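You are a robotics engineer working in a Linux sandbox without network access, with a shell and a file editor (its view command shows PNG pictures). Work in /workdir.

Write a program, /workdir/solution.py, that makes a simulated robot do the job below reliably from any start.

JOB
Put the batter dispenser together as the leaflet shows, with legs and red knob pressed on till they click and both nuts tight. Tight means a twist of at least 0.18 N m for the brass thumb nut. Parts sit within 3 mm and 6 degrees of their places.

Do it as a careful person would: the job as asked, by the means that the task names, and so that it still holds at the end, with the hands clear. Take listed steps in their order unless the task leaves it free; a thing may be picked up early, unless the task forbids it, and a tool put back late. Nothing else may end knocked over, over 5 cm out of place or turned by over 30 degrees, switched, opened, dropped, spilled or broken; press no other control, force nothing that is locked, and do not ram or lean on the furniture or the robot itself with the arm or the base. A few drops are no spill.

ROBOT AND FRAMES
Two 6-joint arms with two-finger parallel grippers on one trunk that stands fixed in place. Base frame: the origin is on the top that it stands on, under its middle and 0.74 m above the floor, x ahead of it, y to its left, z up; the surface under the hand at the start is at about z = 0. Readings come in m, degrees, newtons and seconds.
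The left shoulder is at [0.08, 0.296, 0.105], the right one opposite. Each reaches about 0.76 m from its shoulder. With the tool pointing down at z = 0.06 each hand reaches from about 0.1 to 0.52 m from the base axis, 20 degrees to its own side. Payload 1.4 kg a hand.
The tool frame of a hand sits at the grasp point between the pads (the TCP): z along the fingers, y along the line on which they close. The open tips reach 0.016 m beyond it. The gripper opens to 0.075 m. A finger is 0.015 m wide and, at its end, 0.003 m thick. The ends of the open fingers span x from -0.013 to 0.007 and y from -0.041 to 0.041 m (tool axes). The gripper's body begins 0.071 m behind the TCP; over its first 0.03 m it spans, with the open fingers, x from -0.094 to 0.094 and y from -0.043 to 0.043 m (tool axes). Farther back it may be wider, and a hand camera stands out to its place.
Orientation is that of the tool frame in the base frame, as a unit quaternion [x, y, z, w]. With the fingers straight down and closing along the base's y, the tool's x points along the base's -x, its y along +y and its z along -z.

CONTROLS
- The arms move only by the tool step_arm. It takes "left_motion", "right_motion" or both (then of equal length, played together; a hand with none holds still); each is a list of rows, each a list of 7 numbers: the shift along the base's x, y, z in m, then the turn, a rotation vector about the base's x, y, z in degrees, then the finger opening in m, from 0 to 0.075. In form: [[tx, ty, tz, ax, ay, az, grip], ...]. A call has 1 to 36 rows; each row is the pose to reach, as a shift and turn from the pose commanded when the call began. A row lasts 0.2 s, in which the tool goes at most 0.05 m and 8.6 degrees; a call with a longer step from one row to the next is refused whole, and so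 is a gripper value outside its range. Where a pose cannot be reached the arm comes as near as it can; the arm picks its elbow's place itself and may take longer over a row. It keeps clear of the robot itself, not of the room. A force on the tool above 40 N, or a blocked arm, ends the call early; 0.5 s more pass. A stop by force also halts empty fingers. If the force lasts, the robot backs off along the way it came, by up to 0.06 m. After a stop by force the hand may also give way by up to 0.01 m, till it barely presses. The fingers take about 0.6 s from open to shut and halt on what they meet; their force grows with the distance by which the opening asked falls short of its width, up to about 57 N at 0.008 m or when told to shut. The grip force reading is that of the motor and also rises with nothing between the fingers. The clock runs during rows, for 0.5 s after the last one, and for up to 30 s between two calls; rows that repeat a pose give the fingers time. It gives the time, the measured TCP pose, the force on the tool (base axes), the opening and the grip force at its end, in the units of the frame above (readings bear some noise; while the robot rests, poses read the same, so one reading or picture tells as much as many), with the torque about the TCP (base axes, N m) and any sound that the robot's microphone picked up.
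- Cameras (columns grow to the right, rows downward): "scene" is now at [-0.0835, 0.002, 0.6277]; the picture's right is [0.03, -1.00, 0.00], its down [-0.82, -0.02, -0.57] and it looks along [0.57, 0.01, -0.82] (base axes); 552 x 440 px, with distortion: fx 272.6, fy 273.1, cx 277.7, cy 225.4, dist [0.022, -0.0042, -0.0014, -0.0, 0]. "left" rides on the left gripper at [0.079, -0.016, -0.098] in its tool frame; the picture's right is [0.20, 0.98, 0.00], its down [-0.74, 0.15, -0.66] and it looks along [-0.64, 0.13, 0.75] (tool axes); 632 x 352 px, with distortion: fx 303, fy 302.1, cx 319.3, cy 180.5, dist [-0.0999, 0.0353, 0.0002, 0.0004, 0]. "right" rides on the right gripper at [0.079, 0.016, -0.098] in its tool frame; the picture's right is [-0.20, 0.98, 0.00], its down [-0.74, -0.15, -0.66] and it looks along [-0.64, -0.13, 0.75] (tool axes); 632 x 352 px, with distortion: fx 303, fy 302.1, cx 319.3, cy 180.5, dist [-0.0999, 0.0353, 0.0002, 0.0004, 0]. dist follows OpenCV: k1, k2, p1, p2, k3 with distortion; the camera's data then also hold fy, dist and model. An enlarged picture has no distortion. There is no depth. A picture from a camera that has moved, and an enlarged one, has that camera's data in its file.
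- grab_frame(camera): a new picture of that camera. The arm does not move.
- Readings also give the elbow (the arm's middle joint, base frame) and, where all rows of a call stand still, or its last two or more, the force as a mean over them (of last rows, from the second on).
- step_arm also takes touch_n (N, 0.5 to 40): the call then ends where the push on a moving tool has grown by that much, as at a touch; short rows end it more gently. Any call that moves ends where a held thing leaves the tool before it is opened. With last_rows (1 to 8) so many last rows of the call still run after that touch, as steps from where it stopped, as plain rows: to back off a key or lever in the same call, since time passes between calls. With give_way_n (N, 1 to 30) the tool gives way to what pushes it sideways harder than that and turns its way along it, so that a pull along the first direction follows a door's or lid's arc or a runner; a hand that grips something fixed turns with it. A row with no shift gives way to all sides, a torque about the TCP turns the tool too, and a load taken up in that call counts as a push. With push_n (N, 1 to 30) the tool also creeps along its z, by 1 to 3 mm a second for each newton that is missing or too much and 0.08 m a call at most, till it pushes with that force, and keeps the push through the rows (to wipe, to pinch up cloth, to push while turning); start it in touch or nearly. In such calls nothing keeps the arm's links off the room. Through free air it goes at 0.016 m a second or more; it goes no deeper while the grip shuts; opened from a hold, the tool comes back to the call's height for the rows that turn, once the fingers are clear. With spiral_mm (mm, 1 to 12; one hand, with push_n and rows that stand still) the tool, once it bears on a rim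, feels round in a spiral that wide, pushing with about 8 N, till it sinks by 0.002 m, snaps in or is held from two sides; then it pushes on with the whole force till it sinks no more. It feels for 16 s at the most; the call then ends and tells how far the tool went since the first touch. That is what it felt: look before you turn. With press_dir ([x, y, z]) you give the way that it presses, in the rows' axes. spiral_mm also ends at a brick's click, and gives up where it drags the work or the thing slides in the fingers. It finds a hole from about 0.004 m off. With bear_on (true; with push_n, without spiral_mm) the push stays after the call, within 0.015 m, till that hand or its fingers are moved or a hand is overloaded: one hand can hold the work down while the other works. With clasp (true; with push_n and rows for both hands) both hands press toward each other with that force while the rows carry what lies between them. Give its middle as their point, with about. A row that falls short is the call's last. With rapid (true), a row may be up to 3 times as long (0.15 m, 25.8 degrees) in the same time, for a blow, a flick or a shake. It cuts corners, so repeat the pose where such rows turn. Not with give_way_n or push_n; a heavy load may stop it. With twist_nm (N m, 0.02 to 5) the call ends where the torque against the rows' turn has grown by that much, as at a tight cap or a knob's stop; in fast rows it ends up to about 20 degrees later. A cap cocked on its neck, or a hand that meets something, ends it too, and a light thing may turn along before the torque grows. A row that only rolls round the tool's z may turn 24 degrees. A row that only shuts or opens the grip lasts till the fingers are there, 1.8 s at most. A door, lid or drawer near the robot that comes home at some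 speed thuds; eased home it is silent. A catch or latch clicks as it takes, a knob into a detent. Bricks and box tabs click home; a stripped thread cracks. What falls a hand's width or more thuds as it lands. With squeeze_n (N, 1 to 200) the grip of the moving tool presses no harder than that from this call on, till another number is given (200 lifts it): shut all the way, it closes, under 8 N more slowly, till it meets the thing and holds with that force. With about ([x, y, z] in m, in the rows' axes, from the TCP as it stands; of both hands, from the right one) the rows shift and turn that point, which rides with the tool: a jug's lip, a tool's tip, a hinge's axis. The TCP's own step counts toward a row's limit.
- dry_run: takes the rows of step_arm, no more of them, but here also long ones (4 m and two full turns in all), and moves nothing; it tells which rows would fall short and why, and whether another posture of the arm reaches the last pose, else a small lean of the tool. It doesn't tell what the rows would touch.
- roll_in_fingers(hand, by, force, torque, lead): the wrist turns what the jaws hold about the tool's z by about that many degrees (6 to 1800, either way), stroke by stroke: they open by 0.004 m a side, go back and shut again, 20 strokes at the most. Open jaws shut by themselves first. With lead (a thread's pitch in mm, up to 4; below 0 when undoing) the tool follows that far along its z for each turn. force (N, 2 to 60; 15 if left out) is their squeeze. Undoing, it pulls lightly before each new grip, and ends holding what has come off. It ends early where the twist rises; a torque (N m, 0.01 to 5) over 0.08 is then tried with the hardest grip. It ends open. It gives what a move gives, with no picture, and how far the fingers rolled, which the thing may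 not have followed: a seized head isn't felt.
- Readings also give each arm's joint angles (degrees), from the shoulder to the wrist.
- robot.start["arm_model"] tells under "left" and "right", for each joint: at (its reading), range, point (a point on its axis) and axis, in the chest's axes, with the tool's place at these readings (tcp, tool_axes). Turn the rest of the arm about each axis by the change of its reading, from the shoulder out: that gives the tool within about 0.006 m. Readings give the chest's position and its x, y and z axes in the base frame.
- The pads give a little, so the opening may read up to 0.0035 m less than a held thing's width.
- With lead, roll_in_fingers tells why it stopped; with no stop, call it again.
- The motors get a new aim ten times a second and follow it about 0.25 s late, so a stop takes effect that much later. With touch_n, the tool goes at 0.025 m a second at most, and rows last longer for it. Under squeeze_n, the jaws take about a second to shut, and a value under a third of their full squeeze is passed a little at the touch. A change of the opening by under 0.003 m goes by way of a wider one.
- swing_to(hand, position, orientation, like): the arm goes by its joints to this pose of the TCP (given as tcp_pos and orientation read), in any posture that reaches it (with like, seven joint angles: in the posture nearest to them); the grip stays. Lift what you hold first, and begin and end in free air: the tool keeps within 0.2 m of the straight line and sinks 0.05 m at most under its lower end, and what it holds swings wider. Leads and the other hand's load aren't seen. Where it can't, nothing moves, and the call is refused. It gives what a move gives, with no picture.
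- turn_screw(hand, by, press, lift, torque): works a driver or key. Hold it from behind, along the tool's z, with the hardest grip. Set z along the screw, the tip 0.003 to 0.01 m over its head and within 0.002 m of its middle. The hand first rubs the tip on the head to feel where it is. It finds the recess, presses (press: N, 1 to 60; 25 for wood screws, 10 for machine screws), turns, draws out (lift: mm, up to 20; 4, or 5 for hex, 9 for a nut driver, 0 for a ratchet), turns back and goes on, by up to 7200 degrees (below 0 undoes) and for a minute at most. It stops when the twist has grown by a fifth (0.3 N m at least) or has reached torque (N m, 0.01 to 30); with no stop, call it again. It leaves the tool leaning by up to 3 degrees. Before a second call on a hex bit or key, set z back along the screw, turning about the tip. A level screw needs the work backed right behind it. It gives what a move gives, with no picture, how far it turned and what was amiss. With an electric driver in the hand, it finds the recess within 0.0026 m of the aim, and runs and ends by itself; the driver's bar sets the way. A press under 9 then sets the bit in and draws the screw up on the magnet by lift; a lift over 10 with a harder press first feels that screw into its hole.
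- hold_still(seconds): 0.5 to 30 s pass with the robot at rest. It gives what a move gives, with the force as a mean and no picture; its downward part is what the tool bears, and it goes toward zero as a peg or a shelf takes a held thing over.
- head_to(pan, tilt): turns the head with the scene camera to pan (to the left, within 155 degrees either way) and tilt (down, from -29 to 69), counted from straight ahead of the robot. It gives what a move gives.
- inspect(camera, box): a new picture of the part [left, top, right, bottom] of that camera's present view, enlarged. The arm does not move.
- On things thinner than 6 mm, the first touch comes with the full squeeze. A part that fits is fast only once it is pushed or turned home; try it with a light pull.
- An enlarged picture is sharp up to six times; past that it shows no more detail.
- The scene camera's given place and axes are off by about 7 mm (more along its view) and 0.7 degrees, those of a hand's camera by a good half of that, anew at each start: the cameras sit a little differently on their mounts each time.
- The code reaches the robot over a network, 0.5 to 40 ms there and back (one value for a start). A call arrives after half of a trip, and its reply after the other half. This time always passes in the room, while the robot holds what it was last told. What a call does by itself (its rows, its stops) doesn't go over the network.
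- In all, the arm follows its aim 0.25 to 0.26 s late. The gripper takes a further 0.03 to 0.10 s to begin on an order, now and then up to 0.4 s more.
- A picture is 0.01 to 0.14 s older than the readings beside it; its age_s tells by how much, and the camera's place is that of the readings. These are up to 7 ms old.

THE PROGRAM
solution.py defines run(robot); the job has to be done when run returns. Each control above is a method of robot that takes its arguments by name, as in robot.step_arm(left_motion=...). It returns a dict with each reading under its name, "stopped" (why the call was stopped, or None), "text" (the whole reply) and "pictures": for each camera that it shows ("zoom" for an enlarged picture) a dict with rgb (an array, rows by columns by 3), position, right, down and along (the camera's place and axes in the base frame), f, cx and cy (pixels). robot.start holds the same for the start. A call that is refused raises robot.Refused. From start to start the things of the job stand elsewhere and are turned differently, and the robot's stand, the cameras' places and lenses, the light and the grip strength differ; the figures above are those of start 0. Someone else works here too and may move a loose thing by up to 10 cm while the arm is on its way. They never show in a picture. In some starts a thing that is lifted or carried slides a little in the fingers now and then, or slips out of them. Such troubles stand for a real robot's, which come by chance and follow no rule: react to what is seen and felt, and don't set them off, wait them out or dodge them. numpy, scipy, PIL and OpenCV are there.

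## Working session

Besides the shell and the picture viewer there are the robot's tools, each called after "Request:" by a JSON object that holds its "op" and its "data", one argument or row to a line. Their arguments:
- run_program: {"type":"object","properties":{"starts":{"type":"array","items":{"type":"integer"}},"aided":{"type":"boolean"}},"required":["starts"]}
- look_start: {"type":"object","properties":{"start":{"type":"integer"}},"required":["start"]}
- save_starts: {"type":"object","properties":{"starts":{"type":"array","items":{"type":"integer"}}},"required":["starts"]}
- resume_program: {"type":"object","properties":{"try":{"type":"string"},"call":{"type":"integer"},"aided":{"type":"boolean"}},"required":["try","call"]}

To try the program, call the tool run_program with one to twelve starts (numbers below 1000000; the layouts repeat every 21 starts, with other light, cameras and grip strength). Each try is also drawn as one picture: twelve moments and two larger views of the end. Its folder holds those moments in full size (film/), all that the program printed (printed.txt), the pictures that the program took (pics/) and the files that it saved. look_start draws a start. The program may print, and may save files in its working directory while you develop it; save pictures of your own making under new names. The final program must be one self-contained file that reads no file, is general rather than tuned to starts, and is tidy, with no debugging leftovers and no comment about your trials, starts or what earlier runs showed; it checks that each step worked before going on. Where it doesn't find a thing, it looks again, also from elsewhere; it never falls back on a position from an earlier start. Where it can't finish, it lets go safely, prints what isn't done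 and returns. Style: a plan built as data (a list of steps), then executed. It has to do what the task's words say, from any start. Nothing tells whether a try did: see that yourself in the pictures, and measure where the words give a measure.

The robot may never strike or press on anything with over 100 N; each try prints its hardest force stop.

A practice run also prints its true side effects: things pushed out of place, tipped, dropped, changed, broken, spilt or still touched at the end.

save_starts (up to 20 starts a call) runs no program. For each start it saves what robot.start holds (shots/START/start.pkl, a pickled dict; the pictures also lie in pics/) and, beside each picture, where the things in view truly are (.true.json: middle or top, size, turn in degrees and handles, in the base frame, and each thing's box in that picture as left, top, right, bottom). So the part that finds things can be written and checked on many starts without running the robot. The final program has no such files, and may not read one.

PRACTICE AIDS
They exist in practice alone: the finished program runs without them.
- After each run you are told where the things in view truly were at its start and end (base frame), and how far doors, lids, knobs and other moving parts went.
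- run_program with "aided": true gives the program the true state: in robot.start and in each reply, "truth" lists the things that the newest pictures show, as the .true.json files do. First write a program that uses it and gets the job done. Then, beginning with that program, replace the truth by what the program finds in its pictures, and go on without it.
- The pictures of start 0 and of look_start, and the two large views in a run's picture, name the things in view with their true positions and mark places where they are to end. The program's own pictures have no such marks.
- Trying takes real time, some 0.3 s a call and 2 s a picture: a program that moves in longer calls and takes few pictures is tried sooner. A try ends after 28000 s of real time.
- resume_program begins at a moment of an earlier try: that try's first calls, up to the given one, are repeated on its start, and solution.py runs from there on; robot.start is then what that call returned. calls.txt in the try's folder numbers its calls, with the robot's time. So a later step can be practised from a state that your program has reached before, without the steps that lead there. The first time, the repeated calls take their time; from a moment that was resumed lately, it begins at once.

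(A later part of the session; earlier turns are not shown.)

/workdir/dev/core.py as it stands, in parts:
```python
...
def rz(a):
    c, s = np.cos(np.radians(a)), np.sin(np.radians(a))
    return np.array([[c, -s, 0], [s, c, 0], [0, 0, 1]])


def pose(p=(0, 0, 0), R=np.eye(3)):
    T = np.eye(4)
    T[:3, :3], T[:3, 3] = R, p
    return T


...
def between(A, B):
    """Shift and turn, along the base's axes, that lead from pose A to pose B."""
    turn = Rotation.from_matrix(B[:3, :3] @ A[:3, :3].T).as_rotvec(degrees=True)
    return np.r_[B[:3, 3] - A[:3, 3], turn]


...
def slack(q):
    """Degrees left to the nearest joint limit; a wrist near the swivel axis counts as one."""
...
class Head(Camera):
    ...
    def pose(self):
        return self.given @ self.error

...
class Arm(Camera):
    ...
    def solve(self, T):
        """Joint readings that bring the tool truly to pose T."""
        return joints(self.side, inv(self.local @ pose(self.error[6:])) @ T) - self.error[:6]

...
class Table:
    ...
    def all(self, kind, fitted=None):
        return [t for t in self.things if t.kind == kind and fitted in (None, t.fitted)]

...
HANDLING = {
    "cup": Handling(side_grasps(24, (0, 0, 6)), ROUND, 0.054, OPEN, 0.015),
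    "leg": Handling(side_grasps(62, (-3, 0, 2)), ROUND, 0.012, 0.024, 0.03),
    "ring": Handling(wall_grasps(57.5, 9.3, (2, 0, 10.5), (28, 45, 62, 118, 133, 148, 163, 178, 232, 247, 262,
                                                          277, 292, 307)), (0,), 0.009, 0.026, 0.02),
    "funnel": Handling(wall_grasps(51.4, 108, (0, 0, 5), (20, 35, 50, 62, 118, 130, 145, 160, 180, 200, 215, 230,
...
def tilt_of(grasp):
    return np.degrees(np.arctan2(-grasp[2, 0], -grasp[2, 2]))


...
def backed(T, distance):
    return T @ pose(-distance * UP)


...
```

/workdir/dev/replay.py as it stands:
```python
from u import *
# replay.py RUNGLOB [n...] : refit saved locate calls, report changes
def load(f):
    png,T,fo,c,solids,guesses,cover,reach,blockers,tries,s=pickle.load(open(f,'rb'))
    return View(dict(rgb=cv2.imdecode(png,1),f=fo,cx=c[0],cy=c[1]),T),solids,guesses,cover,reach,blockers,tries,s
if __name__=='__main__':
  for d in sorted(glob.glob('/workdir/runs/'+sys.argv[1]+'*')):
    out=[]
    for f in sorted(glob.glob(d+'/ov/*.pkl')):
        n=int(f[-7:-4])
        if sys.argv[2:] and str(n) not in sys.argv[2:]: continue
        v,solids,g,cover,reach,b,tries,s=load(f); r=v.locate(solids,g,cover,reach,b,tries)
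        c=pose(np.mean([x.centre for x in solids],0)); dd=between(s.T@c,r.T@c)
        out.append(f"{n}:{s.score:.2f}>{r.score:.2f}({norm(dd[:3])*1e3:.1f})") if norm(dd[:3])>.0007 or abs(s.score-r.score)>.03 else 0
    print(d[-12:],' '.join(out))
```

View /workdir/v/a.png

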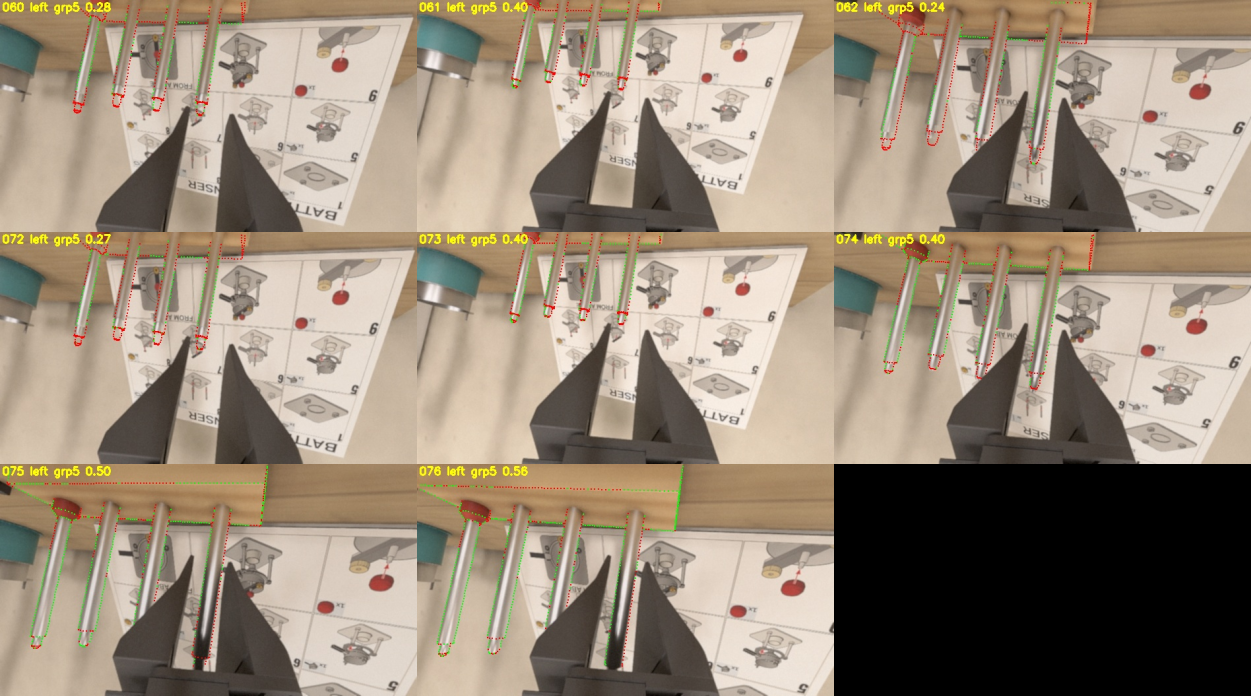

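```bash
cd /workdir/dev; export OMP_NUM_THREADS=1; python3 - <<'E'
from replay import *
import core
job=pickle.load(open('/workdir/runs/038_start87/x122.pkl','rb'))[0]; arm=job.rig.arms[0]; tb=job.table
bar=tb.all('bar')[0]
for g in HANDLING['bar'].grasps:
    if abs(tilt_of(g)-40)<1:
        G=bar.T@pose(R=rz(180))@g
        print([round(slack(arm.solve(backed(G,d))),1) for d in (0,.045,.06,.075,.09,.105,.12,.135)], [round(slack(arm.solve(arm.local@backed(G,d))),1) for d in (0,.045,.06,.075,.09,.105,.12,.135)], arm.solve(G))
print(between(pose(),arm.local)*[1e3,1e3,1e3,1,1,1])
E
```

```text
[np.float64(17.2), np.float64(12.3), np.float64(9.4), np.float64(5.3), np.float64(-0.9), -99.0, -99.0, -99.0] [np.float64(13.7), np.float64(8.1), np.float64(4.4), np.float64(-1.2), -99.0, -99.0, -99.0, -99.0] [-66.48  59.04  42.22  60.32  37.01  66.26]
[np.float64(9.3), np.float64(4.9), np.float64(1.5), np.float64(-4.4), -99.0, -99.0, -99.0, -99.0] [np.float64(4.0), np.float64(-2.4), -99.0, -99.0, -99.0, -99.0, -99.0, -99.0] [-69.52  63.29  34.27  61.87  36.11  62.64]
[np.float64(-4.7), -99.0, -99.0, -99.0, -99.0, -99.0, -99.0, -99.0] [-99.0, -99.0, -99.0, -99.0, -99.0, -99.0, -99.0, -99.0] [-71.96  70.44  20.32  67.02  35.32  59.81]
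[-99.0, -99.0, -99.0, -99.0, -99.0, -99.0, -99.0, -99.0] [-99.0, -99.0, -99.0, -99.0, -99.0, -99.0, -99.0, -99.0] [nan nan nan nan nan nan]
[ 1.01 -4.    0.88 -0.02  0.14  0.09]
```

```bash
cd /workdir && wc -l src/*.py && cat build.py && cat dev/hook.py
```

```text
   177 src/10_geometry.py
   245 src/20_shapes.py
   207 src/30_vision.py
   234 src/40_robot.py
   173 src/50_table.py
    87 src/60_grasps.py
   247 src/70_survey.py
    88 src/75_calibrate.py
    80 src/78_measure.py
   265 src/80_skills.py
   383 src/90_plan.py
  2186 total
import glob,sys
core=''.join(open(f).read() for f in sorted(glob.glob('/workdir/src/*.py'))).rstrip()+'\n'
open('/workdir/dev/core.py','w').write(core)
if sys.argv[1:]==['final']: open('/workdir/solution.py','w').write(core)
elif len(sys.argv)>1:
    head="import sys; sys.path.insert(0,'/workdir/dev')\nimport core\nfrom core import *\n"
    open('/workdir/solution.py','w').write(head+''.join('\n\n'+open('/workdir/dev/'+a+'.py').read() for a in sys.argv[1:]))
# ---- development hook
import os, pickle, time
np.set_printoptions(precision=2, suppress=True, linewidth=170)
DEV = dict(calls=0, n=0, rig=None, tag='')
os.makedirs('ov', exist_ok=True)
LOG = open('log.txt', 'w')
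def log(*a): print(f"[{DEV['calls']} {DEV['rig'].state['time_s']:.0f}s]", *a, file=LOG, flush=True)
def mm(d): return np.r_[np.asarray(d)[:3] * 1e3, np.asarray(d)[3:]]
def kindof(solids):
    if solids and solids[0].__class__ is Hull and len(solids) > 1 and not any(solids is v for v in SHAPES.values()): return f'grp{len(solids)}'
    for k, v in SHAPES.items():
        if solids is v: return k
    return f'{len(solids)}solids'
_call = Rig.call
def call(self, control, **a):
    DEV['rig'] = self; r = _call(self, control, **a); DEV['calls'] += 1
    if control == 'inspect': DEV['cam'] = a['camera']
    extra = {k: v for k, v in r.items() if not k.startswith(('left_', 'right_', 'chest', 'head pan')) and k not in ('pictures', 'text', 'truth', 'time_s', 'stopped', 'stops so far') and 'joints allow' not in k and 'it has an f' not in k}
    if r.get('truth'): DEV.setdefault('truth', {})[DEV['calls']] = r['truth']
    if extra or r['stopped']: log('   reply', control, r['stopped'], extra)
    return r
Rig.call = call
_locate = View.locate
def snap(view, solids, T, blockers, label):
    DEV['n'] += 1
    im = (255 * (view.rgb[..., ::-1] / 255) ** .75).astype(np.uint8).copy()
    e = view.outline(solids, T, blockers)
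    if len(e.point):
        uv, n, _ = view.project(e, T); d, q = view.match(uv, n, e.dark, 2)
        for p, a, b in zip(uv, d, q):
            x, y = int(p[0]), int(p[1]); im[y:y + 2, x:x + 2] = (0, 255, 0) if b > .3 and abs(a) < 1.2 else (0, 0, 255)
    name = f"{DEV['n']:03d} {getattr(view, 'cam', '?')} {kindof(solids)} {label}"
    cv2.putText(im, name, (3, 16), 0, .55, (0, 255, 255), 2); cv2.imwrite(f"ov/{DEV['n']:03d}.jpg", im)
    return name, e
def locate(self, solids, guesses, cover, reach, blockers=(), tries=3):
    s = _locate(self, solids, guesses, cover, reach, blockers, tries)
    name, e = snap(self, solids, s.T, blockers, f'{s.score:.2f}')
    c = e.point.mean(0) if len(e.point) else np.zeros(3)
    log('   see', name, len(e.point), f1(mm(between(guesses[0] @ pose(c), s.T @ pose(c)))))
    pickle.dump((cv2.imencode('.png', self.rgb)[1], self.T, self.f, self.centre, solids, guesses, cover, reach, blockers, tries, s), open(f"ov/{DEV['n']:03d}.pkl", 'wb')) if DEV.get('keep') else 0
    return s
View.locate = locate
def checkpoint(job, name):
    rig = job.rig; robot, rig.robot = rig.robot, None; pics = rig.state.pop('pictures', None)
    pickle.dump((job, DEV['calls'], DEV['n']), open(f'{name}.pkl', 'wb')); rig.robot = robot; log('checkpoint', name, DEV['calls'])
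def restore(robot, path):
    job, DEV['calls'], DEV['n'] = pickle.load(open(path, 'rb')); job.rig.robot = robot; job.rig.state.update(robot.start); DEV['rig'] = job.rig
    return job
def f1(v, n=1): return '(' + ' '.join(f'{x:.{n}f}' for x in v) + ')'
def st(arm):
    g = DEV.get('goal'); d = f1(mm(between(g, arm.tool() @ arm.grip))) if g is not None and arm.held else ''
    return f"{d} F{f1(arm.value('wrist_force'))} M{f1(arm.value('ft_torque'), 2)} a-r{f1(mm(between(arm.read, arm.aim))[:3])} w{arm.value('gripper_width') * 1e3:.1f}"
def wrapfn(name, before=None, after=None, owner=core):
    f = getattr(owner, name)
    def g(*a, **k):
        b = before(*a, **k) if before else None
        r = f(*a, **k)
        if after: after(r, b, *a, **k)
        return r
    setattr(owner, name, g)
    if owner is core: globals()[name] = g
def setgoal(g): DEV['goal'] = g
wrapfn('send', after=lambda r, b, arm, poses, *a, **k: log('  mv', len(poses), st(arm)) if DEV.get('goal') is not None else 0, owner=Arm)
wrapfn('line_up', before=lambda t, arm, goal, *a: setgoal(goal))
wrapfn('release', before=lambda arm: setgoal(None))
wrapfn('measure', before=lambda t, arm, *a: arm.grip, after=lambda r, b, t, arm, *a: log('measured', r, st(arm).split('F')[0], 'slid', f1(mm(between(b, arm.grip))), 'local', f1(mm(between(inv(arm.local) @ arm.tool(), arm.tool())))))
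wrapfn('fetch', before=lambda j, th, h: log('HOLD', th.kind, f'{h.merit:.2f}', h.arm.name, f'{tilt_of(h.grasp):.0f}', h.turns, f1(th.T[:3, 3] * 1e3, 0)),
       after=lambda r, b, j, th, h: log('picked', st(h.arm), 'off', f1(mm(between(inv(pose(R=rz(h.turns[0])) @ h.grasp), h.arm.grip)))), owner=Job)
wrapfn('put_by', before=lambda j, th, *a: log('PUTBY', th.kind), after=lambda r, b, j, th, *a: log('put by', r, f1(th.T[:3, 3] * 1e3, 0)), owner=Job)
wrapfn('take_over', before=lambda t, g, h: log('TAKEOVER', h.arm.name, f'{h.merit:.2f} {tilt_of(h.grasp):.0f}'), after=lambda r, b, t, g, h: log('taken', st(h.arm)))
wrapfn('widest_swing', after=lambda r, b, *a: log('SWING', r[0].name, r[2], round(90 - lean(r[1]) + 90)))
wrapfn('miss', before=lambda t, th: log('MISS', th.kind), owner=Table)
wrapfn('follow', after=lambda r, b, arm, *a, **k: log('stroke', r, st(arm)) if 'twist_nm' in k else 0, owner=Arm)
_init = Setback.__init__
def sinit(self, *a): _init(self, *a); log('SETBACK', *a); setgoal(None); pickle.dump(DEV.get('truth'), open('truth.pkl', 'wb'))
Setback.__init__ = sinit
wrapfn('find_standing', after=lambda r, b, t, th, *a: log('placed', None if r is None else f1(mm(between(th.T, r)))))
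wrapfn('enter', after=lambda r, b, arm, g, e: log('entered', r, f'{(height(arm, g) - e) * 1e3:.1f}'))
_look = Camera.look
def look(self, *a):
    v = _look(self, *a); v.cam = self.name; return v
Camera.look = look
def play(job, last=99):
    DEV['keep'] = 1; DEV['rig'] = job.rig; attempts = Counter()
    while left := [step for step in PLAN[:last] if job.count(step.what) < step.count]:
        step = left[0]; i = PLAN.index(step); attempts[step] += 1
        if attempts[step] == 1: log('STEP', i, step.title)
        if attempts[step] > ATTEMPTS: print('FAILED', i); checkpoint(job, 'fail'); job.give_up(); return
        try: step.action(job, step.what); checkpoint(job, f's{i}')
        except Setback as e: print(i, str(e)[:70]); job.recover(); checkpoint(job, f'x{DEV["calls"]}')
    print('DONE')
def resume(robot, path):
    job = restore(robot, '/workdir/runs/' + path + '.pkl')
    for a in job.rig.arms: a.read = a.reading()
    for t in job.table.things: t.__dict__.setdefault('sure', True)
    return job
```

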